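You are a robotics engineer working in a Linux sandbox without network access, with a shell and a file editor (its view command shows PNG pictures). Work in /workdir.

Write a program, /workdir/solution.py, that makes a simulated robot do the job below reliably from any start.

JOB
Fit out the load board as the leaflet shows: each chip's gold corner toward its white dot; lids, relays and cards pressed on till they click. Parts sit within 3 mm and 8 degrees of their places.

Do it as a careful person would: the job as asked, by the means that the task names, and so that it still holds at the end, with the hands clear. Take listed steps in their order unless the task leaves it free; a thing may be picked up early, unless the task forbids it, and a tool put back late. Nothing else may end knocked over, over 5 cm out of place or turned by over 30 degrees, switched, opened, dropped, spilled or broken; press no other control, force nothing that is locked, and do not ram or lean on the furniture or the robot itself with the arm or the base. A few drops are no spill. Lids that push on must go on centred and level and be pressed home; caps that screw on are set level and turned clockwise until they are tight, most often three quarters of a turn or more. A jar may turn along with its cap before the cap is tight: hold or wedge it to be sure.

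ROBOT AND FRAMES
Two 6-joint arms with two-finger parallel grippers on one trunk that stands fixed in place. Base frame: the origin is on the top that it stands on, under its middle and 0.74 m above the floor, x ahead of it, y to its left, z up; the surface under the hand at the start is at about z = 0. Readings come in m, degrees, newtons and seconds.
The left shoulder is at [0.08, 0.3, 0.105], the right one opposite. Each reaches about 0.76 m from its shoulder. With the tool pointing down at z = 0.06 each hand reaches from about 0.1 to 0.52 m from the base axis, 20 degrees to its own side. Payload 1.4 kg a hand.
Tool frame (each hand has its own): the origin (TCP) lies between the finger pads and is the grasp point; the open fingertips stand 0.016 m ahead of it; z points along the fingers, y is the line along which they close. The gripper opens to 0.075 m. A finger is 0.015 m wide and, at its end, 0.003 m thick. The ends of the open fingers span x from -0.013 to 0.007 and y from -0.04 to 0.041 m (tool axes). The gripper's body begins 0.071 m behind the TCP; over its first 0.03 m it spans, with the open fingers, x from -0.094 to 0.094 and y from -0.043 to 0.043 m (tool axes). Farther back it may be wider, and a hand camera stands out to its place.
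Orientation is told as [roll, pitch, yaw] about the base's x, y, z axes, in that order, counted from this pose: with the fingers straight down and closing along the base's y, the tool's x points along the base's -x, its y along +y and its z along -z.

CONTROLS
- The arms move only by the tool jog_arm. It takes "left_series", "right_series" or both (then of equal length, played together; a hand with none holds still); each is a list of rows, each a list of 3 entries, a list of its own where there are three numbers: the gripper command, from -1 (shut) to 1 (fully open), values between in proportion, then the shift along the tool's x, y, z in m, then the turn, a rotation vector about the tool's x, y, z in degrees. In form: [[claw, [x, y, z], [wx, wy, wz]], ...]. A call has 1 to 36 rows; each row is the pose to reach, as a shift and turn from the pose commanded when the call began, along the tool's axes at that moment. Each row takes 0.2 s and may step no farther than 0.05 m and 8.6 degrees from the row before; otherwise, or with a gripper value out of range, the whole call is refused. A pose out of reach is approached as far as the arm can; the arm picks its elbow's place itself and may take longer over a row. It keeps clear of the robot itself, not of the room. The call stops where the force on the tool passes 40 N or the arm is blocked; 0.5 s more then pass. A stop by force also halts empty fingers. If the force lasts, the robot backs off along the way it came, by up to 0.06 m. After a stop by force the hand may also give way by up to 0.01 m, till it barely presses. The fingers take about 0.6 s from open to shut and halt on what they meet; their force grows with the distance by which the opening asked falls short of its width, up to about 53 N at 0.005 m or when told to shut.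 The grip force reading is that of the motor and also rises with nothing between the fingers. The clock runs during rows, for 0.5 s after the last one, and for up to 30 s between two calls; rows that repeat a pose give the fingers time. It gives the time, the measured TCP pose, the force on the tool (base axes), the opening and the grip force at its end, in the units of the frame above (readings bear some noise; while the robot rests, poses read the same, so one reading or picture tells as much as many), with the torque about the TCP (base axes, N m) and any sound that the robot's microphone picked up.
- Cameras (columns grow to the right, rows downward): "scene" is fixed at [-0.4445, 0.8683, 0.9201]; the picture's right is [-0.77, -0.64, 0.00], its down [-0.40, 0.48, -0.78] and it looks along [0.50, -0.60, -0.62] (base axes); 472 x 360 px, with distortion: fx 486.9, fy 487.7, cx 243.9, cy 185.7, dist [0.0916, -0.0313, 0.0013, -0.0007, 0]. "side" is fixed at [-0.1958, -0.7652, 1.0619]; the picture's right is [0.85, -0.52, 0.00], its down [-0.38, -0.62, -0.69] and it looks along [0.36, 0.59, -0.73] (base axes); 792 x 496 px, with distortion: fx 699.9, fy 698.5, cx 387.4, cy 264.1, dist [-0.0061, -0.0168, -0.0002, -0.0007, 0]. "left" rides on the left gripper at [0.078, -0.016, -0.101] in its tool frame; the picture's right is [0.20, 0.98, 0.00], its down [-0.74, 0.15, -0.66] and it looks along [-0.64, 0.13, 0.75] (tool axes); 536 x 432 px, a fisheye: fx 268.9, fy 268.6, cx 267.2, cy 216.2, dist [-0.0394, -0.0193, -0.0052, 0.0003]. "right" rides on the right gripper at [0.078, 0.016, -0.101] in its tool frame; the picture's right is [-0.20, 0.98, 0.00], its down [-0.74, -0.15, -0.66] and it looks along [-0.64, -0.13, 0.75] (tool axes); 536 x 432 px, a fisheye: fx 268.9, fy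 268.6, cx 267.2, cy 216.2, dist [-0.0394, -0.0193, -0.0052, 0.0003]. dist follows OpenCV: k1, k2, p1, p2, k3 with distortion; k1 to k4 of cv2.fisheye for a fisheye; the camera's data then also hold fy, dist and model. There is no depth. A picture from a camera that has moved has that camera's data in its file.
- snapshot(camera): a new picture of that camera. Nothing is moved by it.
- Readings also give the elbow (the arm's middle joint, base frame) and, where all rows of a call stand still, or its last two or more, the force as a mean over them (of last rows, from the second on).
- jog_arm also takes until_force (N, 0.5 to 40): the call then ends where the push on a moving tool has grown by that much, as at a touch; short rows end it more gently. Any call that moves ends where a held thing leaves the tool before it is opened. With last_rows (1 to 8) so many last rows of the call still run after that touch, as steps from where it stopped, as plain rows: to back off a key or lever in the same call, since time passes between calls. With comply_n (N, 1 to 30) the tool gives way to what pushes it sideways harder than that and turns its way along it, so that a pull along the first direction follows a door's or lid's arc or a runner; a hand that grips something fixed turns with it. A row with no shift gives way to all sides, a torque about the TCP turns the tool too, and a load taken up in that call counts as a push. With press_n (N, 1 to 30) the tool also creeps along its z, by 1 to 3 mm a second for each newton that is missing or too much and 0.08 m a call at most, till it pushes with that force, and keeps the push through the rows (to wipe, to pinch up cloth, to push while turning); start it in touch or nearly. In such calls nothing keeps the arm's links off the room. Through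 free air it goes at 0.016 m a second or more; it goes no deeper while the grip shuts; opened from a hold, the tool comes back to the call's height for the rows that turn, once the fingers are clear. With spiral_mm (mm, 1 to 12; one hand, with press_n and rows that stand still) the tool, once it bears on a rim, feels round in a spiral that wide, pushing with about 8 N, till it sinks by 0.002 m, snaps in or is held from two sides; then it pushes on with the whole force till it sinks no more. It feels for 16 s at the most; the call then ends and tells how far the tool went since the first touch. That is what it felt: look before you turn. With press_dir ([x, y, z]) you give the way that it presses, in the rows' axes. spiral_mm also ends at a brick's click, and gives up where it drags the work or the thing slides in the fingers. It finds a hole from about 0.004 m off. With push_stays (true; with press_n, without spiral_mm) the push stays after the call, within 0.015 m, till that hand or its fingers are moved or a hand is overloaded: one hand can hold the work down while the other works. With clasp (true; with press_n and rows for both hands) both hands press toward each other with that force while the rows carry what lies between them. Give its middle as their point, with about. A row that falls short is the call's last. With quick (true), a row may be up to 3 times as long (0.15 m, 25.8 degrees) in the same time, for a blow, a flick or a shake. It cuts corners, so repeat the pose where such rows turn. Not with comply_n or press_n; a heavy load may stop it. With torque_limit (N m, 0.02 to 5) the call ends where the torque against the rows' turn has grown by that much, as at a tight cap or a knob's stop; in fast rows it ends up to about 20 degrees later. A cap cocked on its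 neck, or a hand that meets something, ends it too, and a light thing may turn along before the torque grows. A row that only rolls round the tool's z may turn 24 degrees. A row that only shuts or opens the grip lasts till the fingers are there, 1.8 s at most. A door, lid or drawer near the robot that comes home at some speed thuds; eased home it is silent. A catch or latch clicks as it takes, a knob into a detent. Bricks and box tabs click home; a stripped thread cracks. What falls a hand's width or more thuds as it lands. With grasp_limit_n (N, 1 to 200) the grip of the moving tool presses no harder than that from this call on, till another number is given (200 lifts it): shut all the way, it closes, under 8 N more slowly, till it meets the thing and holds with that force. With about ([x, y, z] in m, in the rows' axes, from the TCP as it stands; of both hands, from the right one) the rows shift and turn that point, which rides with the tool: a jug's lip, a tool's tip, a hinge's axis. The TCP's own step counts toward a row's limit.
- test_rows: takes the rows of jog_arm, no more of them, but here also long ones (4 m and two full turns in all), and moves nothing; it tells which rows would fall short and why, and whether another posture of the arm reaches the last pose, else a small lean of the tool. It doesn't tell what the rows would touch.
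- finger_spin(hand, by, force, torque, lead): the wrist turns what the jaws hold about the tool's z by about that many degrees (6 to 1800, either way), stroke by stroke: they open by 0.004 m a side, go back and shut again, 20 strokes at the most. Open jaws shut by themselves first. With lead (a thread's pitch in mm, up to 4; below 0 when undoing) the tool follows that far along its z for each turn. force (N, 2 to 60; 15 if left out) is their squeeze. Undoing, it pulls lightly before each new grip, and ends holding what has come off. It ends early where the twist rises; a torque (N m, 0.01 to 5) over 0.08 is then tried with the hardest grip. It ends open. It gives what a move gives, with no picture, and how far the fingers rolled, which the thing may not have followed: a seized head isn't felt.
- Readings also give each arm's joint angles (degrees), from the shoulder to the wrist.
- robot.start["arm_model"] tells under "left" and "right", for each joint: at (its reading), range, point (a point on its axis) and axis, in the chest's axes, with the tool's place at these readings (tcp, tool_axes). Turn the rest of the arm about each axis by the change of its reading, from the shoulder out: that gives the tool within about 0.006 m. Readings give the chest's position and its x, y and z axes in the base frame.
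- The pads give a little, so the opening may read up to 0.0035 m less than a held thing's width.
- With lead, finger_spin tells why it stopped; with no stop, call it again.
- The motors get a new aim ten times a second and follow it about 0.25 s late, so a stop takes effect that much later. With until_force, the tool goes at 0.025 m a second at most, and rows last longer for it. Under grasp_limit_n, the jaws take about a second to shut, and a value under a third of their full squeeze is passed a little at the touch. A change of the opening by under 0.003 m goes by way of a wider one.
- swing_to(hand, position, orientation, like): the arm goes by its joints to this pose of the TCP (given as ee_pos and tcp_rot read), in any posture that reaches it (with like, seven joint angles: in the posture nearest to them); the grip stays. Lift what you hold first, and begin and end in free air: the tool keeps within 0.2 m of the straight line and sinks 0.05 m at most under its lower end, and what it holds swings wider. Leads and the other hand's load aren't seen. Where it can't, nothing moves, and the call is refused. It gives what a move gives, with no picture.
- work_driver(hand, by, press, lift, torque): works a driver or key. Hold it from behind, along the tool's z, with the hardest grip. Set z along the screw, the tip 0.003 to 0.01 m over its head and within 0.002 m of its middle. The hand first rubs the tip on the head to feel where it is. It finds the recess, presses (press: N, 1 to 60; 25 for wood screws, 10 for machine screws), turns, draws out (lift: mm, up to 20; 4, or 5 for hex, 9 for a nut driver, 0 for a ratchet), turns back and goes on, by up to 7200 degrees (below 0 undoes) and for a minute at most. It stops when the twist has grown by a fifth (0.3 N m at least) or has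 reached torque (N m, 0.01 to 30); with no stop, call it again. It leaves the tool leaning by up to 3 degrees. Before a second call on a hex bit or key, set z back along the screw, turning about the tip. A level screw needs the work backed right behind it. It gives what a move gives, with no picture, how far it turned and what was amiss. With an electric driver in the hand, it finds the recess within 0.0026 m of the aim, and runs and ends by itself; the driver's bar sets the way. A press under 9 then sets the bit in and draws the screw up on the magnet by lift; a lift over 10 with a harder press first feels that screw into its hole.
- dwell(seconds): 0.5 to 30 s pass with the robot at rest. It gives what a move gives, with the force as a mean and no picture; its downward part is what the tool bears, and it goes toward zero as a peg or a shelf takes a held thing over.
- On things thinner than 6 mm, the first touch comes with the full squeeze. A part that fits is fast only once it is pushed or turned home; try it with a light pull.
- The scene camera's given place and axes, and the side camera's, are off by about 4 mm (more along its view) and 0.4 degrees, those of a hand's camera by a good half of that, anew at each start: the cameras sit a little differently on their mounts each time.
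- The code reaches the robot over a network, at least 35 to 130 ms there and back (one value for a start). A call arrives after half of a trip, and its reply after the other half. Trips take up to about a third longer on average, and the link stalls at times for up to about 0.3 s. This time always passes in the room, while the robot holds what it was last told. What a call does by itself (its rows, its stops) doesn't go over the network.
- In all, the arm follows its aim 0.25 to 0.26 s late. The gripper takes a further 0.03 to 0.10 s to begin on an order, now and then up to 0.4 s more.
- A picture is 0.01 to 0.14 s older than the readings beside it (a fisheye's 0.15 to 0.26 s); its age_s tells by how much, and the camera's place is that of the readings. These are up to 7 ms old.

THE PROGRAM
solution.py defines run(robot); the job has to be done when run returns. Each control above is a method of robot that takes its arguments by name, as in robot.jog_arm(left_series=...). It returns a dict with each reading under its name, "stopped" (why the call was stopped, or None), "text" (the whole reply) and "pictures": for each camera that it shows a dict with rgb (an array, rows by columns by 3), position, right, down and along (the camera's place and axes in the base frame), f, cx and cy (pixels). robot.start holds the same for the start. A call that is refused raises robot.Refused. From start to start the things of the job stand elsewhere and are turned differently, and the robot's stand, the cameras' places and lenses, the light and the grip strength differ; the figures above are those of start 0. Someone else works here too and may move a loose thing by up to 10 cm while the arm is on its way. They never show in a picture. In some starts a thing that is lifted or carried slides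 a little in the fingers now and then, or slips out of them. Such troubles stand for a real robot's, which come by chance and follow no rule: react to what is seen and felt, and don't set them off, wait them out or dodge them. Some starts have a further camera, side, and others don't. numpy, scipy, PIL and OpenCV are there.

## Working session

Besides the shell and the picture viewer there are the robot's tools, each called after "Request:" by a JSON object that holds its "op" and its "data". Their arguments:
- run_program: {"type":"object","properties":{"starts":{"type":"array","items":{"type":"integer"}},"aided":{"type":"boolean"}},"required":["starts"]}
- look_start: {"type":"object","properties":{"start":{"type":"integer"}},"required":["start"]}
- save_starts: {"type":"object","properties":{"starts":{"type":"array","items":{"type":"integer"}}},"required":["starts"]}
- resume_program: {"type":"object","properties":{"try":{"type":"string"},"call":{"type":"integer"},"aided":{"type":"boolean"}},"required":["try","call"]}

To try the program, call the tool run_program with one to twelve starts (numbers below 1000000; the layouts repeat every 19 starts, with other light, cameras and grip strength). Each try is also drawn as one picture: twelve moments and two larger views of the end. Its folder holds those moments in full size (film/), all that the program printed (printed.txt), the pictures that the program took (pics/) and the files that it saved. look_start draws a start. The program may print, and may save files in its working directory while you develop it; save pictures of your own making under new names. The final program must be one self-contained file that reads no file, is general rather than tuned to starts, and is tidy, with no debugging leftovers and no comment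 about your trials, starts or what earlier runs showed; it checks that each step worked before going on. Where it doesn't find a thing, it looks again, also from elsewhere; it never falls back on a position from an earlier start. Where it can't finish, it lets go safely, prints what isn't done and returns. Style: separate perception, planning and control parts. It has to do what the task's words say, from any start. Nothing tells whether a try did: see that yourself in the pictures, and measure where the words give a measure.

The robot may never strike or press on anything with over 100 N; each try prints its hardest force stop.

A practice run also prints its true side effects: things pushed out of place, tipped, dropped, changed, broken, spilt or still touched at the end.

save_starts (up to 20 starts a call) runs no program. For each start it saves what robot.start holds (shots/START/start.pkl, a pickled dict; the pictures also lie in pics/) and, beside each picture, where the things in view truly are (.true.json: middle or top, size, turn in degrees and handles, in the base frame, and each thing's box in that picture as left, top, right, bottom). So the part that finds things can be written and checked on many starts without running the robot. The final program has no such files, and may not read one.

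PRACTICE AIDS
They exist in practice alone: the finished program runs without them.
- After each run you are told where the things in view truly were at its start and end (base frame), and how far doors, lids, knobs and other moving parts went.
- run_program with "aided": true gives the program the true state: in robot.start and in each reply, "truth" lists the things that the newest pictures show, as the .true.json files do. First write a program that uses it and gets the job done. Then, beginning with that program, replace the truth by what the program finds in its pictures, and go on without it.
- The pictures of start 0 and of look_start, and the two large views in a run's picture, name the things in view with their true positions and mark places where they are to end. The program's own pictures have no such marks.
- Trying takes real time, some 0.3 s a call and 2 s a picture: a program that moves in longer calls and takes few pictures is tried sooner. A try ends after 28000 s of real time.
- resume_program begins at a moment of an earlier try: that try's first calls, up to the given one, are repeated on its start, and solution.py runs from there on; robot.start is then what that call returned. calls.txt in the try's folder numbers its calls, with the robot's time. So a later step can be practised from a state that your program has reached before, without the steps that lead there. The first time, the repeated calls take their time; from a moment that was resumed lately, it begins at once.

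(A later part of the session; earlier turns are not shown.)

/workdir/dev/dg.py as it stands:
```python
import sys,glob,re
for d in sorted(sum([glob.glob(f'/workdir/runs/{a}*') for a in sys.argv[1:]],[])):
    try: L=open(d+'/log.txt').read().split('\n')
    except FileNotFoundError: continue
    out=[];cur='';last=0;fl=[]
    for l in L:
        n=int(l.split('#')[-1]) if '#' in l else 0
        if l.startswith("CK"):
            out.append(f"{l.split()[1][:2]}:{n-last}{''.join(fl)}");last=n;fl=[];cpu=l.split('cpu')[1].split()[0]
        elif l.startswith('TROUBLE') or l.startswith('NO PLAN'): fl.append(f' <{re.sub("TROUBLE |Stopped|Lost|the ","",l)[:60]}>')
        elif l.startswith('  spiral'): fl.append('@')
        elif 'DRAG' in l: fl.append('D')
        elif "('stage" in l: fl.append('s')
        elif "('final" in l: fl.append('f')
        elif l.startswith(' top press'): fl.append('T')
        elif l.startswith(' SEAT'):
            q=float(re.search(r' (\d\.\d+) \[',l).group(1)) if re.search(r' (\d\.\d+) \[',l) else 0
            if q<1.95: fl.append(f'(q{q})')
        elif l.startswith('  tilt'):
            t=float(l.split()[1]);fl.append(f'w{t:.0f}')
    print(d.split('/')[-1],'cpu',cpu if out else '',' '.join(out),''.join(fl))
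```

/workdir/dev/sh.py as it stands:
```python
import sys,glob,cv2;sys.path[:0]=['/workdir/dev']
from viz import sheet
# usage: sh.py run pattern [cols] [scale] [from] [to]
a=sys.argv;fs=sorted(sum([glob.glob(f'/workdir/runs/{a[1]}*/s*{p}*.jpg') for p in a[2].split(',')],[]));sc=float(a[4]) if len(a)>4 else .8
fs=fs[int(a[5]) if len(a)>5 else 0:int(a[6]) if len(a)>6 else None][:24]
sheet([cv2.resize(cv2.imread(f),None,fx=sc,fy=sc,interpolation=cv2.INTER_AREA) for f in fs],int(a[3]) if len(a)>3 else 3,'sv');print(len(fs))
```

Request:
{"op": "run_program", "data": {"starts": [68,70,58,60,64,73], "aided": true}}

```text
start 68: the program ran to its end; ended at 2328 s after 915 calls; force stops 0; side effects: none; picture: runs/034_start68/film.png
truly, at the start (base frame, m): contact block middle [0.094, 0.113, 0.009], turned 125.0 degrees; chip nest middle [0.237, 0.229, 0.007], turned 49.0 degrees; set-up chip middle [0.297, -0.258, 0.025], turned -90.0 degrees; heat sink middle [0.45, 0.048, 0.014], turned -96.0 degrees; contact block middle [0.45, 0.179, 0.009], turned -120.0 degrees; chip nest middle [0.337, 0.212, 0.007], turned 85.0 degrees; set-up chip middle [0.297, -0.306, 0.025], turned 0.0 degrees; heat sink middle [0.185, -0.365, 0.014], turned 157.0 degrees; socket lid middle [0.306, 0.362, 0.005], turned 161.0 degrees; socket lid middle [0.586, 0.313, 0.005], turned -107.0 degrees; orange relay middle [0.178, 0.034, 0.015], turned -18.0 degrees; white relay middle [0.036, -0.149, 0.015], turned -167.0 degrees; orange relay middle [0.443, -0.165, 0.015], turned -54.0 degrees; orange relay middle [0.554, -0.291, 0.015], turned 62.0 degrees; red plug-in card middle [0.131, -0.18, 0.004], turned 8.0 degrees; yellow plug-in card middle [0.416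, -0.074, 0.004], turned -172.0 degrees
truly, at the end (base frame, m): contact block middle [0.264, -0.069, 0.022], turned 90.0 degrees; chip nest middle [0.237, 0.229, 0.007], turned 49.0 degrees; set-up chip middle [0.264, -0.07, 0.033], turned -90.0 degrees; heat sink middle [0.45, 0.048, 0.014], turned -96.0 degrees; contact block middle [0.178, 0.18, 0.009], turned -57.0 degrees; chip nest middle [0.264, -0.069, 0.03], turned 90.0 degrees; set-up chip middle [0.297, -0.306, 0.025], turned 0.0 degrees; heat sink middle [0.264, -0.069, 0.049], turned 157.0 degrees; socket lid middle [0.264, -0.069, 0.041], turned 90.0 degrees; socket lid middle [0.586, 0.313, 0.005], turned -107.0 degrees; orange relay middle [0.33, 0.032, 0.029], turned 90.0 degrees; white relay middle [0.33, -0.006, 0.03], turned -90.0 degrees; orange relay middle [0.33, -0.044, 0.029], turned -90.0 degrees; orange relay middle [0.33, -0.082, 0.029], turned -90.0 degrees; red plug-in card middle [0.29, 0.083, 0.039], turned -90.0 degrees; yellow plug-in card middle [0.29, -0.133, 0.039], turned 90.0 degrees
Not done: contact block on site 1, chip nest on site 1, chip on site 1, socket lid on site 1, heat sink on site 1

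start 70: the program ran to its end; ended at 1277 s after 741 calls; force stops 0; side effects: none; picture: runs/034_start70/film.png
truly, at the start (base frame, m): contact block middle [0.422, -0.011, 0.009], turned 119.0 degrees; chip nest middle [0.495, 0.229, 0.007], turned 139.0 degrees; set-up chip middle [0.297, -0.308, 0.025], turned -90.0 degrees; heat sink middle [0.427, -0.116, 0.014], turned -152.0 degrees; contact block middle [0.159, 0.101, 0.009], turned 148.0 degrees; chip nest middle [0.308, 0.131, 0.007], turned 114.0 degrees; set-up chip middle [0.297, -0.356, 0.025], turned 0.0 degrees; heat sink middle [0.403, -0.487, 0.014], turned -164.0 degrees; socket lid middle [0.375, 0.348, 0.005], turned -55.0 degrees; socket lid middle [0.136, -0.128, 0.005], turned -111.0 degrees; orange relay middle [0.399, -0.197, 0.015], turned 1.0 degrees; white relay middle [0.107, -0.382, 0.015], turned 56.0 degrees; orange relay middle [0.438, -0.178, 0.015], turned 80.0 degrees; orange relay middle [0.132, -0.247, 0.015], turned 72.0 degrees; red plug-in card middle [0.467, -0.374, 0.004], turned -167.0 degrees; yellow plug-in card middle [0.293, -0.474, 0.004], turned 71.0 degrees
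truly, at the end (base frame, m): contact block middle [0.264, -0.119, 0.022], turned 90.0 degrees; chip nest middle [0.264, -0.119, 0.03], turned -90.0 degrees; heat sink middle [0.264, -0.031, 0.049], turned -152.0 degrees; contact block middle [0.264, -0.031, 0.022], turned 90.0 degrees; chip nest middle [0.264, -0.031, 0.03], turned 90.0 degrees; heat sink middle [0.264, -0.119, 0.049], turned -164.0 degrees; socket lid middle [0.264, -0.119, 0.041], turned -90.0 degrees; socket lid middle [0.264, -0.031, 0.041], turned 90.0 degrees; orange relay middle [0.33, -0.018, 0.029], turned -90.0 degrees; white relay middle [0.162, -0.15, 0.011], turned 136.0 degrees; orange relay middle [0.33, -0.094, 0.03], turned 90.0 degrees; orange relay middle [0.33, -0.132, 0.029], turned -90.0 degrees; red plug-in card middle [0.29, 0.033, 0.039], turned -90.0 degrees; yellow plug-in card middle [0.29, -0.183, 0.039], turned 91.0 degrees; guide bush middle [0.269, -0.537, 0.028], turned -90.0 degrees; guide bush middle [0.269, -0.579, 0.028], turned -90.0 degrees
Not done: white relay in K2

start 58: the program ran to its end; ended at 885 s after 482 calls; force stops 0; side effects: none; picture: runs/034_start58/film.png
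truly, at the start (base frame, m): contact block middle [0.285, 0.311, 0.009], turned 99.0 degrees; chip nest middle [0.142, 0.125, 0.007], turned -151.0 degrees; set-up chip middle [0.297, -0.258, 0.025], turned -90.0 degrees; heat sink middle [0.392, -0.121, 0.014], turned -3.0 degrees; contact block middle [0.187, 0.321, 0.009], turned 45.0 degrees; chip nest middle [0.39, 0.371, 0.007], turned 82.0 degrees; set-up chip middle [0.297, -0.306, 0.025], turned 0.0 degrees; heat sink middle [0.161, -0.345, 0.014], turned 141.0 degrees; socket lid middle [0.412, 0.022, 0.005], turned -71.0 degrees; socket lid middle [0.305, 0.207, 0.005], turned 162.0 degrees; orange relay middle [0.538, -0.315, 0.015], turned 60.0 degrees; white relay middle [0.181, -0.27, 0.015], turned -87.0 degrees; orange relay middle [0.089, -0.112, 0.015], turned -18.0 degrees; orange relay middle [0.262, -0.403, 0.015], turned 134.0 degrees; red plug-in card middle [0.352, -0.412, 0.004], turned -17.0 degrees; yellow plug-in card middle [0.149, -0.114, 0.004], turned 75.0 degrees
truly, at the end (base frame, m): contact block middle [0.264, 0.019, 0.022], turned 90.0 degrees; chip nest middle [0.264, 0.019, 0.03], turned -90.0 degrees; heat sink middle [0.264, 0.019, 0.049], turned 27.0 degrees; contact block middle [0.264, -0.069, 0.022], turned -90.0 degrees; chip nest middle [0.264, -0.069, 0.03], turned 90.0 degrees; heat sink middle [0.264, -0.069, 0.049], turned 141.0 degrees; socket lid middle [0.264, -0.069, 0.041], turned -90.0 degrees; socket lid middle [0.264, 0.019, 0.041], turned 90.0 degrees; orange relay middle [0.33, -0.082, 0.03], turned 90.0 degrees; white relay middle [0.33, -0.006, 0.029], turned -90.0 degrees; orange relay middle [0.33, 0.032, 0.029], turned -90.0 degrees;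 orange relay middle [0.33, -0.044, 0.03], turned 90.0 degrees; red plug-in card middle [0.29, 0.083, 0.039], turned -90.0 degrees; yellow plug-in card middle [0.29, -0.133, 0.039], turned 90.0 degrees; guide bush middle [0.269, -0.529, 0.028], turned -90.0 degrees; guide bush middle [0.269, -0.571, 0.028], turned -90.0 degrees
The board is fitted out.

start 60: the program ran to its end; ended at 917 s after 495 calls; force stops 0; side effects: none; picture: runs/034_start60/film.png
truly, at the start (base frame, m): contact block middle [0.192, 0.487, 0.009], turned -69.0 degrees; chip nest middle [0.416, 0.241, 0.007], turned 147.0 degrees; set-up chip middle [0.297, -0.058, 0.025], turned -90.0 degrees; heat sink middle [0.097, -0.078, 0.014], turned 127.0 degrees; contact block middle [0.431, 0.43, 0.009], turned -41.0 degrees; chip nest middle [0.379, 0.523, 0.007], turned -56.0 degrees; set-up chip middle [0.297, -0.106, 0.025], turned 0.0 degrees; heat sink middle [0.09, 0.008, 0.014], turned 147.0 degrees; socket lid middle [0.416, 0.087, 0.005], turned -59.0 degrees; socket lid middle [0.341, 0.423, 0.005], turned -45.0 degrees; orange relay middle [0.169, 0.103, 0.015], turned -71.0 degrees; white relay middle [0.077, 0.111, 0.015], turned 155.0 degrees; orange relay middle [0.448, 0.025, 0.015], turned -13.0 degrees; orange relay middle [0.22, -0.196, 0.015], turned -171.0 degrees; red plug-in card middle [0.489, -0.104, 0.004], turned -50.0 degrees; yellow plug-in card middle [0.499, -0.235, 0.004], turned -137.0 degrees
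truly, at the end (base frame, m): contact block middle [0.264, 0.219, 0.022], turned -90.0 degrees; chip nest middle [0.264, 0.131, 0.03], turned -90.0 degrees; set-up chip middle [0.263, 0.219, 0.033], turned -90.0 degrees; heat sink middle [0.264, 0.219, 0.049], turned 126.0 degrees; contact block middle [0.264, 0.131, 0.022], turned -90.0 degrees; chip nest middle [0.264, 0.219, 0.03], turned -90.0 degrees; set-up chip middle [0.263, 0.132, 0.033], turned -90.0 degrees; heat sink middle [0.264, 0.131, 0.049], turned 147.0 degrees; socket lid middle [0.264, 0.131, 0.041], turned 90.0 degrees; socket lid middle [0.264, 0.219, 0.041], turned -90.0 degrees; orange relay middle [0.33, 0.232, 0.029], turned -90.0 degrees; white relay middle [0.33, 0.194, 0.029], turned -90.0 degrees; orange relay middle [0.33, 0.118, 0.03], turned -90.0 degrees; orange relay middle [0.33, 0.156, 0.029], turned -90.0 degrees; red plug-in card middle [0.29, 0.283, 0.039], turned -90.0 degrees; yellow plug-in card middle [0.29, 0.066, 0.039], turned -90.0 degrees
The board is fitted out.

start 64: the program ran to its end; ended at 872 s after 489 calls; force stops 0; side effects: none; picture: runs/034_start64/film.png
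truly, at the start (base frame, m): contact block middle [0.444, 0.154, 0.009], turned 101.0 degrees; chip nest middle [0.259, 0.327, 0.007], turned -64.0 degrees; set-up chip middle [0.301, -0.143, 0.025], turned -91.0 degrees; heat sink middle [0.459, -0.188, 0.014], turned -79.0 degrees; contact block middle [0.334, 0.444, 0.009], turned -28.0 degrees; chip nest middle [0.173, 0.332, 0.007], turned 100.0 degrees; set-up chip middle [0.301, -0.191, 0.025], turned -1.0 degrees; heat sink middle [0.348, -0.105, 0.018], turned 13.0 degrees; socket lid middle [0.38, 0.363, 0.005], turned 141.0 degrees; socket lid middle [0.496, 0.336, 0.005], turned -73.0 degrees; orange relay middle [0.181, -0.073, 0.015], turned -60.0 degrees; white relay middle [0.138, -0.123, 0.015], turned -116.0 degrees; orange relay middle [0.431, 0.011, 0.015], turned -96.0 degrees; orange relay middle [0.347, -0.289, 0.015], turned 119.0 degrees; red plug-in card middle [0.113, 0.006, 0.004], turned 0.0 degrees; yellow plug-in card middle [0.414, -0.057, 0.011], turned -90.0 degrees
truly, at the end (base frame, m): contact block middle [0.264, 0.031, 0.022], turned 90.0 degrees; chip nest middle [0.264, 0.119, 0.03], turned -90.0 degrees; set-up chip middle [0.264, 0.119, 0.033], turned -91.0 degrees; heat sink middle [0.264, 0.031, 0.049], turned -49.0 degrees; contact block middle [0.264, 0.119, 0.022], turned -90.0 degrees; chip nest middle [0.264, 0.031, 0.03], turned -90.0 degrees; set-up chip middle [0.264, 0.031, 0.033], turned -90.0 degrees; heat sink middle [0.264, 0.119, 0.049], turned 43.0 degrees; socket lid middle [0.264, 0.031, 0.041], turned 90.0 degrees; socket lid middle [0.264, 0.119, 0.041], turned -90.0 degrees; orange relay middle [0.33, 0.132, 0.029], turned -90.0 degrees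; white relay middle [0.33, 0.094, 0.03], turned -90.0 degrees; orange relay middle [0.33, 0.018, 0.029], turned -90.0 degrees; orange relay middle [0.33, 0.056, 0.029], turned -90.0 degrees; red plug-in card middle [0.29, 0.183, 0.039], turned -90.0 degrees; yellow plug-in card middle [0.29, -0.033, 0.04], turned -90.0 degrees
The board is fitted out.

start 73: the program ran to its end; ended at 750 s after 446 calls; force stops 0; side effects: none; picture: runs/034_start73/film.png
truly, at the start (base frame, m): contact block middle [0.115, 0.622, 0.009], turned 81.0 degrees; chip nest middle [0.191, 0.73, 0.007], turned -20.0 degrees; set-up chip middle [0.297, 0.142, 0.025], turned -90.0 degrees; heat sink middle [0.095, 0.024, 0.014], turned 78.0 degrees; contact block middle [0.41, 0.683, 0.009], turned 168.0 degrees; chip nest middle [0.442, 0.783, 0.007], turned 171.0 degrees; set-up chip middle [0.297, 0.094, 0.025], turned 0.0 degrees; heat sink middle [0.463, 0.014, 0.014], turned -7.0 degrees; socket lid middle [0.4, 0.579, 0.005], turned 109.0 degrees; socket lid middle [0.301, 0.575, 0.005], turned -50.0 degrees; orange relay middle [0.441, 0.29, 0.015], turned -98.0 degrees; white relay middle [0.462, 0.161, 0.015], turned 157.0 degrees; orange relay middle [0.158, 0.153, 0.015], turned -105.0 degrees; orange relay middle [0.164, 0.241, 0.015], turned 131.0 degrees; red plug-in card middle [0.39, 0.078, 0.028], turned 0.0 degrees; yellow plug-in card middle [0.386, 0.469, 0.004], turned 177.0 degrees
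truly, at the end (base frame, m): contact block middle [0.264, 0.419, 0.022], turned 90.0 degrees; chip nest middle [0.264, 0.419, 0.03], turned -90.0 degrees; set-up chip middle [0.263, 0.42, 0.033], turned -90.0 degrees; heat sink middle [0.264, 0.419, 0.049], turned 80.0 degrees; contact block middle [0.264, 0.331, 0.022], turned 90.0 degrees; chip nest middle [0.264, 0.331, 0.03], turned 90.0 degrees; set-up chip middle [0.263, 0.332, 0.033], turned -90.0 degrees; heat sink middle [0.264, 0.331, 0.049], turned -5.0 degrees; socket lid middle [0.264, 0.331, 0.041], turned 90.0 degrees; socket lid middle [0.264, 0.419, 0.041], turned -90.0 degrees; orange relay middle [0.33, 0.356, 0.03], turned 90.0 degrees; white relay middle [0.33, 0.394, 0.03], turned -90.0 degrees; orange relay middle [0.33, 0.432, 0.029], turned -90.0 degrees; orange relay middle [0.33, 0.318, 0.029], turned 90.0 degrees; red plug-in card middle [0.29, 0.483, 0.04], turned 89.0 degrees; yellow plug-in card middle [0.29, 0.267, 0.039], turned -90.0 degrees
The board is fitted out.
```

```bash
cd /workdir; python dev/dg.py 034 | cut -c1-200
```

```text
034_start58 cpu 112 su:50 0:21f 1:20f 2:23f 3:20f 4:23f 5:34sf 6:26f 7:29f 8:24f 9:20f 10:22f 11:22f 12:25f 13:32f@ 14:57sfw-6@ 15:33fw-6 
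034_start60 cpu 127 su:50 0:27f 1:23f 2:23f 3:20f 4:19f 5:23f 6:23f 7:22f 8:20f 9:21f 10:25f 11:28f@ 12:28f 13:28f@ 14:52sfw1 15:62sfw-25w6 
034_start64 cpu 132 su:51 0:22f 1:18f 2:18f 3:27f(q1.75) 4:23f 5:36sf@ 6:29f 7:24f 8:24f 9:20f 10:27f 11:27f 12:25f 13:28f 14:34fw-9 15:54sfw-4@ 
034_start68 cpu 2541 su:51 0:224f <('contact block is not where it was seen') [([178, 122, 9], >f@ <('part has turned in fingers') [([178, 122, 9], 114.0, 0), (> <again ('no clear way') #100> <again (
034_start70 cpu 249 su:52 0:20f 1:22f 2:26f 3:27f(q1.8) 4:21f 5:38sf 6:23f 7:29f 8:20f 9:22f 10:21f 11:130 <NO PLAN [] #321>Df <('white relay is not where it was seen') [([120, -362, 11], >ss <('out o
034_start73 cpu 120 su:46 0:23f 1:22f 2:19f 3:34sf 4:21f 5:18f 6:24f 7:21f 8:20f 9:23f 10:26f 11:25f 12:25f 13:23f 14:26f 15:49sfw-2 
```

```bash
cd /workdir; grep -v "board fit" runs/034_start68/log.txt | head -120 | cut -c1-230
```

```text
CK survey call 51 t 103.7 cpu 53 #51
contact block on site 1 at [106. 113.  10.] left 0.6 ('final', 0, 0, 56, 72) #51
 inspect 0.12 [ 6.73  2.14  0.03 -0.01  0.01 -1.49] #55
TROUBLE Lost('the contact block is not where it was seen') [([178, 122, 9], 114.0, 0), ([450, 179, 9], -120.0, 0)] #55
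 find contact block [(2.56, [189.0, 122.0, 4.0], -1.0)] #59
contact block on site 1 at [461. 179.   9.] left 0.8 ('final', 0, 0, 42, 58) #59
 inspect 2.34 [-0.04 -0.21  0.46  0.14 -0.11 -0.21] #62
 down [-0.44  0.24  0.91  0.19  0.06  0.1 ] #65
 closed 41.0 [-0.13  0.62  0.87  0.1   0.16  0.29] #66
  held 2.04 0 [-0.47 -0.17 -0.16 -0.03  0.15 -0.06] #69
  board [-0.49 -0.11  0.17  0.09  0.37 -0.11] #69
  now [-0.04  0.39 30.39] 0.23 #70
  held 1.46 0 [ 1.13 -0.01  4.18  0.05 16.02  0.01] #71
  board [ 0.65  0.48 -0.29  0.01 -0.1   0.11] #71
  now [-0.51  1.55 30.54] 0.75 #72
  now [-0.84  1.61 29.85] 0.62 #73
  now [ 0.17  1.62 30.8 ] 0.56 #74
  held 1.49 0 [ 1.64  0.2   3.47  0.06 23.89  0.11] #75
  board [-0.4  -1.2   0.14 -0.16 -0.19 -0.03] #75
  now [-0.33  7.68 32.16] 2.13 #76
  now [-0.14  7.99 32.39] 1.63 #77
  now [-0.19  8.02 32.38] 1.73 #78
  held 1.34 0 [ 4.02  0.04  0.89  0.   10.58  0.07] #79
  board [-0.56 -0.4   0.18  0.12 -0.22 -0.19] #79
  now [ 0.08 13.45 30.92] 3.69 #80
  now [ 0.18 13.51 30.83] 3.65 #81
  now [ 0.01 13.39 30.75] 3.49 #82
  in [ 0.7  11.37 29.32] 30.0 [-1.1, 11.2, 15.2] #83
  pushed [ 0.99 10.9  27.2 ] [0.0, 9.8, 16.3] #84
  spiral [ 2.16 28.88 15.96] [-1.1, 0.4, 0.0] #87
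  held 1.52 0 [-1.13 -0.1  -0.73  0.06  3.08 -0.16] #90
  board [ 0.61 -0.34  0.24 -0.14 -0.01  0.15] #90
  now [-0.36 11.05 30.8 ] 2.92 #91
  now [ 0.05 11.38 30.63] 3.2 #92
  now [ 0.28 11.34 30.53] 3.05 #93
  held 1.4 0 [ 0.01  0.12 -0.01  0.07  0.1   0.07] #94
  board [-0.36 -0.58 -0.13 -0.06 -0.09 -0.14] #94
  now [ 0.69 11.81 30.63] 3.2 #95
  now [ 0.77 11.75 30.34] 3.17 #96
  now [ 0.79 11.85 30.3 ] 3.1 #97
  held 1.39 0 [0.74 0.05 4.91 0.03 6.12 0.02] #98
  board [-0.16  0.15 -0.37  0.06  0.11 -0.11] #98
TROUBLE Stopped('the part has turned in the fingers') [([178, 122, 9], 114.0, 0), ([265, 30, 62], -88.0, 42)] #98
TROUBLE again Stopped('no clear way') #100
TROUBLE again Stopped('no clear way') #102
contact block on site 1 at [270.  25.  50.] right 1.0 ('final', 14, 8, 42, 58) #106
 inspect 2.45 [ 13.69   4.19 -20.86 -53.14 170.74   6.93] #110
contact block on site 1 at [189. 122.   4.] left 1.9 DRAG [ -0. -35.   0.] #110
 inspect 2.48 [-0.8  -0.01  2.02 -0.82  0.33 -0.01] #114
 touched [ 0.48  0.42 -7.33 -0.14  0.08  0.14] [2.8, 0.0, 15.5] #120
 dragged 14.31 2.0 [ -2.54 -14.31   7.71] [ -0. -35.   0.] [-0.5, 5.0, 9.8] #121
 dragged 27.8 2.0 [ -2.9  -27.8    7.59] [ -0. -35.   0.] [-0.8, 3.1, 8.9] #122
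 dragged 36.23 2.0 [ -2.79 -36.23   7.76] [ -0. -35.   0.] [0.0, 4.7, 9.8] #123
contact block on site 1 at [189.  85.   2.] left 2.8 DRAG [-30.31  17.5    0.  ] #125
 inspect 2.45 [-1.22 -1.18 -0.13 -0.16 -0.09  0.24] #128
 touched [ 0.48  0.37 -7.32  0.13  0.25 -0.05] [1.0, 0.7, 13.4] #134
 dragged 13.51 2.0 [-11.61   6.91   7.53] [-30.31  17.5    0.  ] [4.6, -1.6, 11.1] #135
 dragged 24.26 2.0 [-21.05  12.07   7.57] [-30.31  17.5    0.  ] [4.1, -1.1, 11.6] #136
 dragged 31.82 3.0 [-28.39  14.46   7.48] [-30.31  17.5    0.  ] [4.5, -0.9, 14.6] #137
 dragged 37.65 4.0 [-34.01  16.4    7.37] [-30.31  17.5    0.  ] [4.6, -1.5, 13.7] #138
contact block on site 1 at [154. 104.   2.] left 2.6 DRAG [ 30.31 -17.5    0.  ] #140
 inspect 2.4 [-2.93  4.48 -0.14 -0.04  0.03  0.23] #143
 touched [ 0.55 -0.18 -7.08  0.02  0.18 -0.05] [1.2, 1.0, 13.1] #147
 dragged 11.0 2.0 [ 8.82 -6.73  7.29] [ 30.31 -17.5    0.  ] [-2.8, 1.9, 11.2] #148
 dragged 20.47 2.0 [ 16.63 -12.14   7.2 ] [ 30.31 -17.5    0.  ] [-4.3, 2.6, 10.1] #149
 dragged 30.61 2.0 [ 25.56 -16.94   7.28] [ 30.31 -17.5    0.  ] [-5.1, 1.2, 11.2] #150
 dragged 30.78 3.0 [ 25.78 -16.91   7.06] [ 30.31 -17.5    0.  ] [-4.2, 1.3, 12.5] #151
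 dragged 31.24 4.0 [ 26.08 -17.3    7.08] [ 30.31 -17.5    0.  ] [-4.1, 3.1, 12.9] #152
 dragged 39.33 4.0 [ 32.27 -22.76   7.24] [ 30.31 -17.5    0.  ] [-1.6, 0.9, 12.6] #153
contact block on site 1 at [188.  80.   2.] left 2.5 DRAG [-17.5   30.31   0.  ] #155
 inspect 2.45 [-3.23  1.59 -0.13  0.02  0.12 -0.38] #158
 touched [ 0.31 -0.53 -6.97  0.18  0.18 -0.06] [3.1, -1.6, 13.7] #162
 dragged 11.72 2.0 [-5.75 10.21  6.93] [-17.5   30.31   0.  ] [2.3, -3.2, 9.7] #163
 dragged 19.81 2.0 [-9.86 17.18  6.85] [-17.5   30.31   0.  ] [1.4, -2.9, 9.2] #164
 dragged 21.05 3.0 [-10.02  18.52   6.67] [-17.5   30.31   0.  ] [2.5, -4.4, 12.3] #165
 dragged 28.62 4.0 [-14.85  24.47   6.41] [-17.5   30.31   0.  ] [2.9, -2.9, 12.6] #166
 dragged 38.02 4.0 [-20.05  32.33   6.55] [-17.5   30.31   0.  ] [1.3, -4.3, 13.1] #167
contact block on site 1 at [166. 110.   2.] left 2.4 DRAG [ 30.31 -17.5    0.  ] #169
 inspect 2.44 [-3.47  2.33  0.45  0.08 -0.07  0.11] #172
 touched [ 0.47  0.81 -7.59 -0.09  0.14  0.05] [2.8, 1.3, 15.5] #178
 dragged 10.09 2.0 [ 8.59 -5.29  7.62] [ 30.31 -17.5    0.  ] [-2.6, 1.1, 10.5] #179
 dragged 19.24 2.0 [ 16.21 -10.4    7.59] [ 30.31 -17.5    0.  ] [-4.5, 1.6, 9.9] #180
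 dragged 28.29 2.0 [ 23.81 -15.34   7.73] [ 30.31 -17.5    0.  ] [-4.0, 2.2, 10.2] #181
 dragged 28.93 3.0 [ 24.52 -15.38   7.51] [ 30.31 -17.5    0.  ] [-4.5, 2.1, 12.5] #182
 dragged 33.31 4.0 [ 28.03 -18.07   7.53] [ 30.31 -17.5    0.  ] [-3.7, 3.2, 12.9] #183
contact block on site 1 at [193.  90.   2.] left 2.8 DRAG [-35.   0.   0.] #185
 inspect 2.46 [-3.42  0.62 -0.38 -0.16  0.09 -0.24] #188
 touched [ 0.55 -0.16 -7.42  0.1   0.15  0.11] [3.3, -0.9, 13.2] #194
 dragged 14.05 2.0 [-14.05  -0.44   7.34] [-35.   0.   0.] [4.5, -0.2, 11.0] #195
 dragged 26.41 2.0 [-26.41  -2.84   7.23] [-35.   0.   0.] [5.5, -0.3, 15.1] #196
 dragged 36.13 2.0 [-36.13  -3.12   7.27] [-35.   0.   0.] [3.1, 1.2, 14.5] #197
contact block on site 1 at [154.  88.   2.] left 2.8 DRAG [-32.5  -56.29   0.  ] #199
 inspect 2.43 [-0.94  3.74  0.17  0.26 -0.08 -0.26] #202
 touched [ 0.52  0.46 -7.02  0.19  0.4   0.27] [2.2, 1.2, 15.3] #208
 dragged 16.64 2.0 [ -9.54 -13.7    7.35] [-32.5  -56.29   0.  ] [2.0, 4.8, 13.6] #209
 dragged 34.48 2.0 [-16.87 -30.08   7.49] [-32.5  -56.29   0.  ] [0.9, 4.1, 10.0] #210
 dragged 52.24 2.0 [-24.98 -45.89   7.57] [-32.5  -56.29   0.  ] [1.1, 3.4, 9.9] #211
 dragged 70.81 2.0 [-33.72 -62.3    7.61] [-32.5  -56.29   0.  ] [0.9, 5.1, 8.7] #212
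contact block on site 1 at [119.  22.   2.] left 2.5 DRAG [ 17.5  -30.31   0.  ] #214
 inspect 2.36 [ 0.29  2.7  -0.38  0.2   0.07  0.54] #217
 touched [ 0.92  0.57 -7.1   0.12  0.45 -0.02] [2.3, -0.4, 13.3] #223
 dragged 22.69 2.0 [  9.84 -20.52   7.37] [ 17.5  -30.31   0.  ] [-0.8, 3.0, 8.8] #224
 dragged 44.48 2.0 [ 19.96 -39.83   7.46] [ 17.5  -30.31   0.  ] [-3.5, 3.9, 7.8] #225
contact block on site 1 at [143. -18.   3.] left 2.4 DRAG [-17.5   30.31   0.  ] #227
 inspect 2.42 [-2.12  0.7  -0.21 -0.03 -0.06 -0.47] #230
 touched [ 0.05  0.81 -7.12  0.04  0.02 -0.02] [2.6, -1.4, 12.7] #236
 dragged 13.71 2.0 [-5.24 12.8   6.85] [-17.5   30.31   0.  ] [2.8, -3.1, 10.2] #237
 dragged 23.52 2.0 [-11.07  20.77   6.9 ] [-17.5   30.31   0.  ] [2.0, -2.9, 7.7] #238
 dragged 27.64 3.0 [-13.57  24.08   6.27] [-17.5   30.31   0.  ] [3.6, -2.1, 11.0] #239
 dragged 27.98 4.0 [-13.57  24.47   6.16] [-17.5   30.31   0.  ] [1.9, -2.4, 11.1] #240
 dragged 37.81 4.0 [-19.56  32.37   6.4 ] [-17.5   30.31   0.  ] [1.7, -2.5, 12.2] #241
contact block on site 1 at [122.  13.   3.] left 2.6 DRAG [ -0. -65.   0.] #243
 inspect 2.41 [-3.9   4.01  0.08  0.1   0.06 -0.03] #246
 touched [ 0.47  1.54 -7.3   0.01  0.17  0.25] [1.6, 0.7, 11.4] #252
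 dragged 19.4 2.0 [  0.97 -19.4    7.53] [ -0. -65.   0.] [-1.9, 6.6, 9.5] #253
 dragged 40.41 2.0 [  1.51 -40.41   7.56] [ -0. -65.   0.] [-0.2, 4.0, 7.6] #254
 dragged 63.71 2.0 [  2.25 -63.71   7.74] [ -0. -65.   0.] [-0.8, 5.3, 7.7] #255
contact block on site 1 at [120. -56.   3.] left 3.6 DRAG [32.5  56.29  0.  ] #257
 inspect 2.35 [ 1.88  2.75 -0.3  -0.35 -0.11  0.19] #260
 touched [ 1.28  0.3  -7.24  0.12  0.38 -0.04] [1.6, -0.3, 8.8] #266
```

```bash
cd /workdir; awk '/^CK 10 /{c++} c>=1' runs/034_start70/log.txt | grep -v "board fit\|  now" | cut -c1-230 | head -90
```

```text
CK 10 call 321 t 586.8 cpu 123 #321
NO PLAN [] #321
 find white relay [(2.05, [105.0, -380.0, 15.0], 1.0)] #354
white relay in K2 at [ 105. -380.   15.] right 2.3 DRAG [82.27 47.5   0.  ] #354
 inspect 2.2 [ 1.32 -0.49  0.24  0.26 -0.28  0.82] #358
 touched [ 0.56 -0.27  0.07  0.26  0.27  0.08] [0.6, -0.1, 5.8] #361
 dragged 23.97 2.0 [21.62 10.49 -4.23] [82.27 47.5   0.  ] [1.1, 0.8, 0.9] #362
 dragged 46.66 2.0 [40.79 22.66 -4.28] [82.27 47.5   0.  ] [-1.2, 1.4, -0.5] #363
 dragged 70.63 2.0 [62.29 33.37 -4.5 ] [82.27 47.5   0.  ] [-1.7, -0.7, -1.0] #364
 dragged 94.93 2.0 [83.31 45.55 -4.51] [82.27 47.5   0.  ] [1.3, -0.2, 0.4] #365
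white relay in K2 at [ 187. -332.   15.] right 0.4 ('final', 0, 0, 16, 32) #367
 inspect 0.24 [-9.68 -9.05 -0.01  0.08  0.05  8.48] #370
TROUBLE Lost('the white relay is not where it was seen') [([120, -362, 11], 45.0, 90)] #370
 find white relay [(2.44, [117.0, -361.0, 11.0], 0.0)] #374
white relay in K2 at [ 117. -361.   11.] right 2.8 ('stage [ 171. -163.   10.]', 30, 23, 16, 32) #374
 inspect 2.52 [ 0.68  3.19 -1.3  -0.07  0.13  0.52] #377
 down [-0.9  -0.31 -0.48  0.46 -0.37  0.22] #380
 closed 15.0 [-0.48  0.02 -0.88  0.36 -0.22  0.05] #381
  held 2.5 0 [ 3.28  0.01 -1.72  0.11 -5.91 -0.11] #384
  clipped [-0.35  0.34 -2.05] #384
 set down [ 0.17  1.87  1.    0.18 -0.05  0.21] [-0.83  0.59  1.87] #386
white relay in K2 at [ 159. -152.   10.] right 6.6 ('stage [160.  -8.   0.]', 38, 52, 16, 32) #389
 inspect 2.34 [-1.1   3.61 -0.37  0.24  1.24 -0.33] #392
TROUBLE Stopped('out of reach') [([162, -150, 11], 136.0, 90)] #393
white relay in K2 at [ 160. -151.   14.] right 8.5 ('stage [160.  -8.   0.]', 38, 52, 16, 32) #397
TROUBLE Stopped('out of reach') [([162, -150, 11], 136.0, 90)] #399
white relay in K2 at [ 160. -151.   14.] right 10.5 ('stage [160.  -8.   0.]', 38, 52, 16, 32) #403
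TROUBLE Stopped('out of reach') [([162, -150, 11], 136.0, 90)] #405
white relay in K2 at [ 160. -151.   14.] right 12.5 ('stage [160.  -8.   0.]', 38, 52, 16, 32) #409
TROUBLE Stopped('out of reach') [([162, -150, 11], 136.0, 90)] #411
white relay in K2 at [ 160. -151.   14.] right 14.5 ('stage [160.  -8.   0.]', 38, 52, 16, 32) #415
TROUBLE Stopped('out of reach') [([162, -150, 11], 136.0, 90)] #417
white relay in K2 at [ 160. -151.   14.] right 16.5 ('stage [160.  -8.   0.]', 38, 52, 16, 32) #421
TROUBLE Stopped('out of reach') [([162, -150, 11], 136.0, 90)] #423
white relay in K2 at [ 160. -151.   14.] right 18.5 ('stage [160.  -8.   0.]', 38, 52, 16, 32) #427
TROUBLE Stopped('out of reach') [([162, -150, 11], 136.0, 90)] #429
white relay in K2 at [ 160. -151.   14.] right 20.5 ('stage [160.  -8.   0.]', 38, 52, 16, 32) #433
TROUBLE Stopped('out of reach') [([162, -150, 11], 136.0, 90)] #435
white relay in K2 at [ 160. -151.   14.] right 22.5 ('stage [160.  -8.   0.]', 38, 52, 16, 32) #439
TROUBLE Stopped('out of reach') [([162, -150, 11], 136.0, 90)] #441
TROUBLE again BUG Traceback (most recent call last):
  File "/workdir/src/n_job.py", line 92, in advance
    self.bring(step, errand)
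    ~~~~~~~~~~^^^^^^^^^^^^^^
  File "/workdir/src/n_job.py", line 56, in bring
    if not errand.approach():
           ~~~~~~~~~~~~~~~^^
  File "/workdir/src/m_handling.py", line 159, in approach
    return self.inspect(look_pose(self.aim), self.move.opening)
           ~~~~~~~~~~~~^^^^^^^^^^^^^^^^^^^^^^^^^^^^^^^^^^^^^^^^
  File "/workdir/src/m_handling.py", line 63, in inspect
    self.travel(tool)
    ~~~~~~~~~~~^^^^^^
  File "/workdir/src/m_handling.py", line 41, in travel
    self.cell.travel(self.hand, self.cell.calibration.joints(self.hand, tool))
    ~~~~~~~~~~~~~~~~^^^^^^^^^^^^^^^^^^^^^^^^^^^^^^^^^^^^^^^^^^^^^^^^^^^^^^^^^^
  File "/workdir/src/l_survey.py", line 71, in travel
    self._travel(spaces[hand], joints, load)
    ~~~~~~~~~~~~^^^^^^^^^^^^^^^^^^^^^^^^^^^^
  File "/workdir/src/l_survey.py", line 79, in _travel
    arm.follow(way)
    ~~~~~~~~~~^^^^^
  File "/workdir/src/k_arm.py", line 114, in follow
    self.send(commands + [command], **options)
    ~~~~~~~~~^^^^^^^^^^^^^^^^^^^^^^^^^^^^^^^^^
  File "/workdir/src/k_arm.py", line 99, in send
    raise Stopped(self.reply["stopped"] or "out of reach")
k_arm.Stopped: out of reach

During handling of the above exception, another exception occurred:

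Traceback (most recent call last):
  File "/workdir/src/n_job.py", line 106, in recover
    way_out()
    ~~~~~~~^^
  File "/workdir/src/m_handling.py", line 353, in give_up
    self.arm.set_opening(max(self.move.opening, self.arm.opening))
    ~~~~~~~~~~~~~~~~~~~~^^^^^^^^^^^^^^^^^^^^^^^^^^^^^^^^^^^^^^^^^^
  File "/workdir/src/k_arm.py", line 154, in set_opening
    self.rest()
    ~~~~~~~~~^^
  File "/workdir/src/k_arm.py", line 78, in rest
    self._take(self.robot.swing_to(hand=self.hand, position=(tool[:3, 3] / 1000).tolist(),
               ~~~~~~~~~~~~~~~~~~~^^^^^^^^^^^^^^^^^^^^^^^^^^^^^^^^^^^^^^^^^^^^^^^^^^^^^^^^
  File "/workdir/dev/harness.py", line 13, in g
    s.n+=1;s.last=f(**k);s.time=s.last.get('time',s.time)
                  ~^^^^^
```

```bash
cd /workdir; ls runs/034_start68/s0[01]*.jpg | head -14; python dev/sh.py 034_start68 's0*' 4 0.8 0 8
```

```text
runs/034_start68/s001_inspect_contact_block.jpg
runs/034_start68/s002_inspect_contact_block.jpg
runs/034_start68/s003_seat_contact_block.jpg
runs/034_start68/s004_seat_contact_block.jpg
runs/034_start68/s005_seat_contact_block.jpg
runs/034_start68/s006_seat_contact_block.jpg
runs/034_start68/s007_seat_contact_block.jpg
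runs/034_start68/s008_seat_contact_block.jpg
runs/034_start68/s009_seat_contact_block.jpg
runs/034_start68/s010_inspect_contact_block.jpg
runs/034_start68/s011_inspect_contact_block.jpg
runs/034_start68/s012_inspect_contact_block.jpg
runs/034_start68/s013_inspect_contact_block.jpg
runs/034_start68/s014_inspect_contact_block.jpgTraceback (most recent call last):
  File "/workdir/dev/sh.py", line 6, in <module>
    sheet([cv2.resize(cv2.imread(f),None,fx=sc,fy=sc,interpolation=cv2.INTER_AREA) for f in fs],int(a[3]) if len(a)>3 else 3,'sv');print(len(fs))
    ~~~~~^^^^^^^^^^^^^^^^^^^^^^^^^^^^^^^^^^^^^^^^^^^^^^^^^^^^^^^^^^^^^^^^^^^^^^^^^^^^^^^^^^^^^^^^^^^^^^^^^^^^^^^^^^^^^^^^^^^^^^^^^
  File "/workdir/dev/viz.py", line 10, in sheet
    h=max(i.shape[0] for i in ims);w=max(i.shape[1] for i in ims)
ValueError: max() iterable argument is empty
```

View /workdir/v/sv.png

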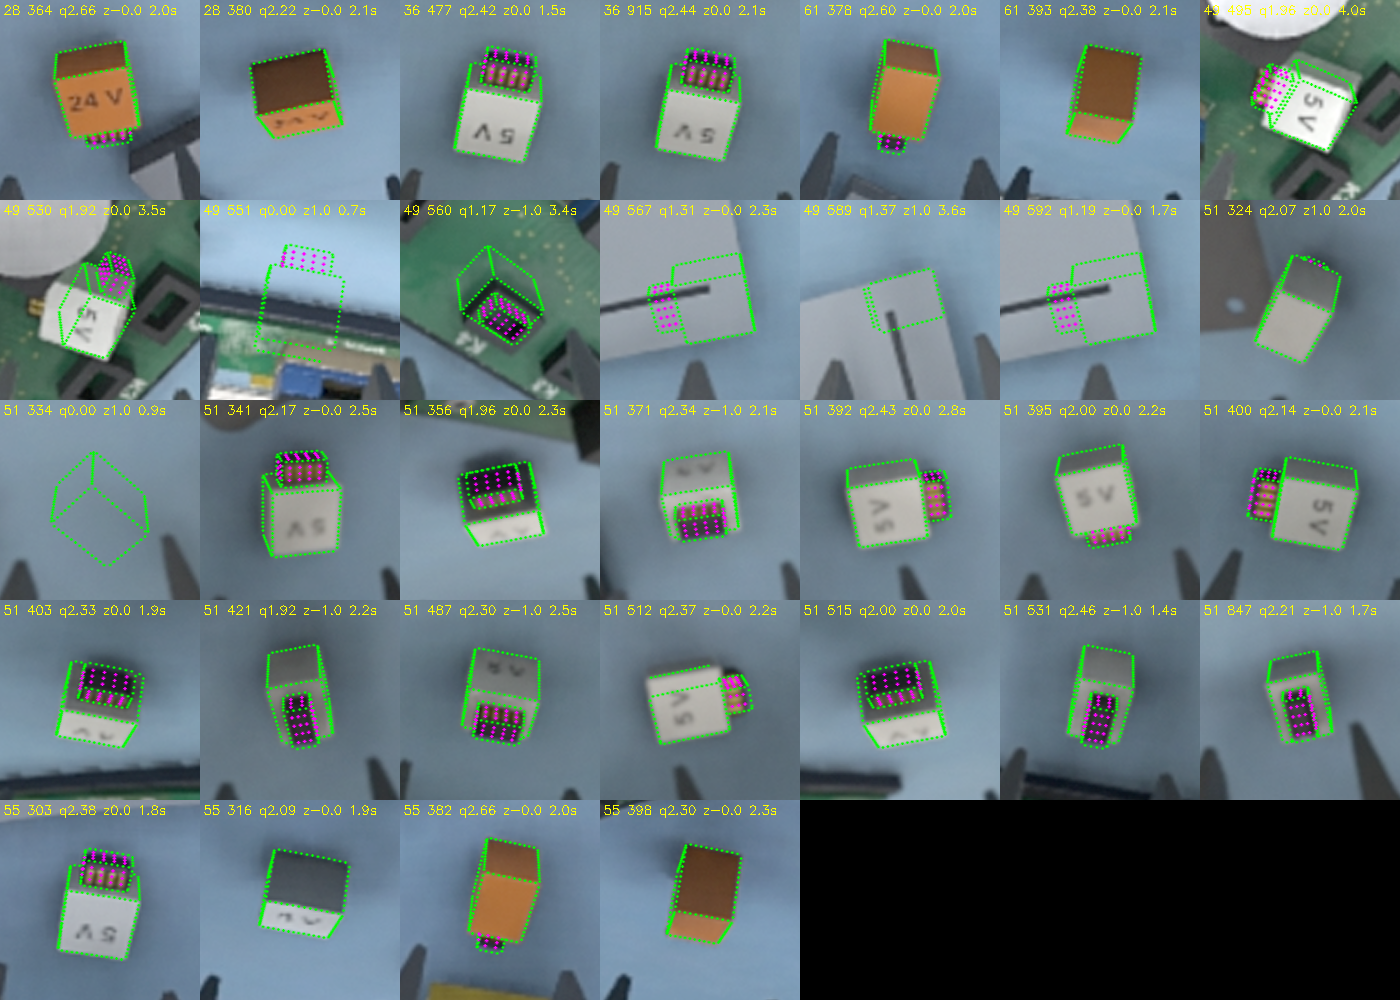

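```bash
cd /workdir; cat dev/sh.py; python dev/sh.py 034_start68 'contact' 3 0.9 1 7
```

```text
import sys,glob,cv2;sys.path[:0]=['/workdir/dev']
from viz import sheet
# usage: sh.py run pattern [cols] [scale] [from] [to]
a=sys.argv;fs=sorted(sum([glob.glob(f'/workdir/runs/{a[1]}*/s*{p}*.jpg') for p in a[2].split(',')],[]));sc=float(a[4]) if len(a)>4 else .8
fs=fs[int(a[5]) if len(a)>5 else 0:int(a[6]) if len(a)>6 else None][:24]
sheet([cv2.resize(cv2.imread(f),None,fx=sc,fy=sc,interpolation=cv2.INTER_AREA) for f in fs],int(a[3]) if len(a)>3 else 3,'sv');print(len(fs))
6
```

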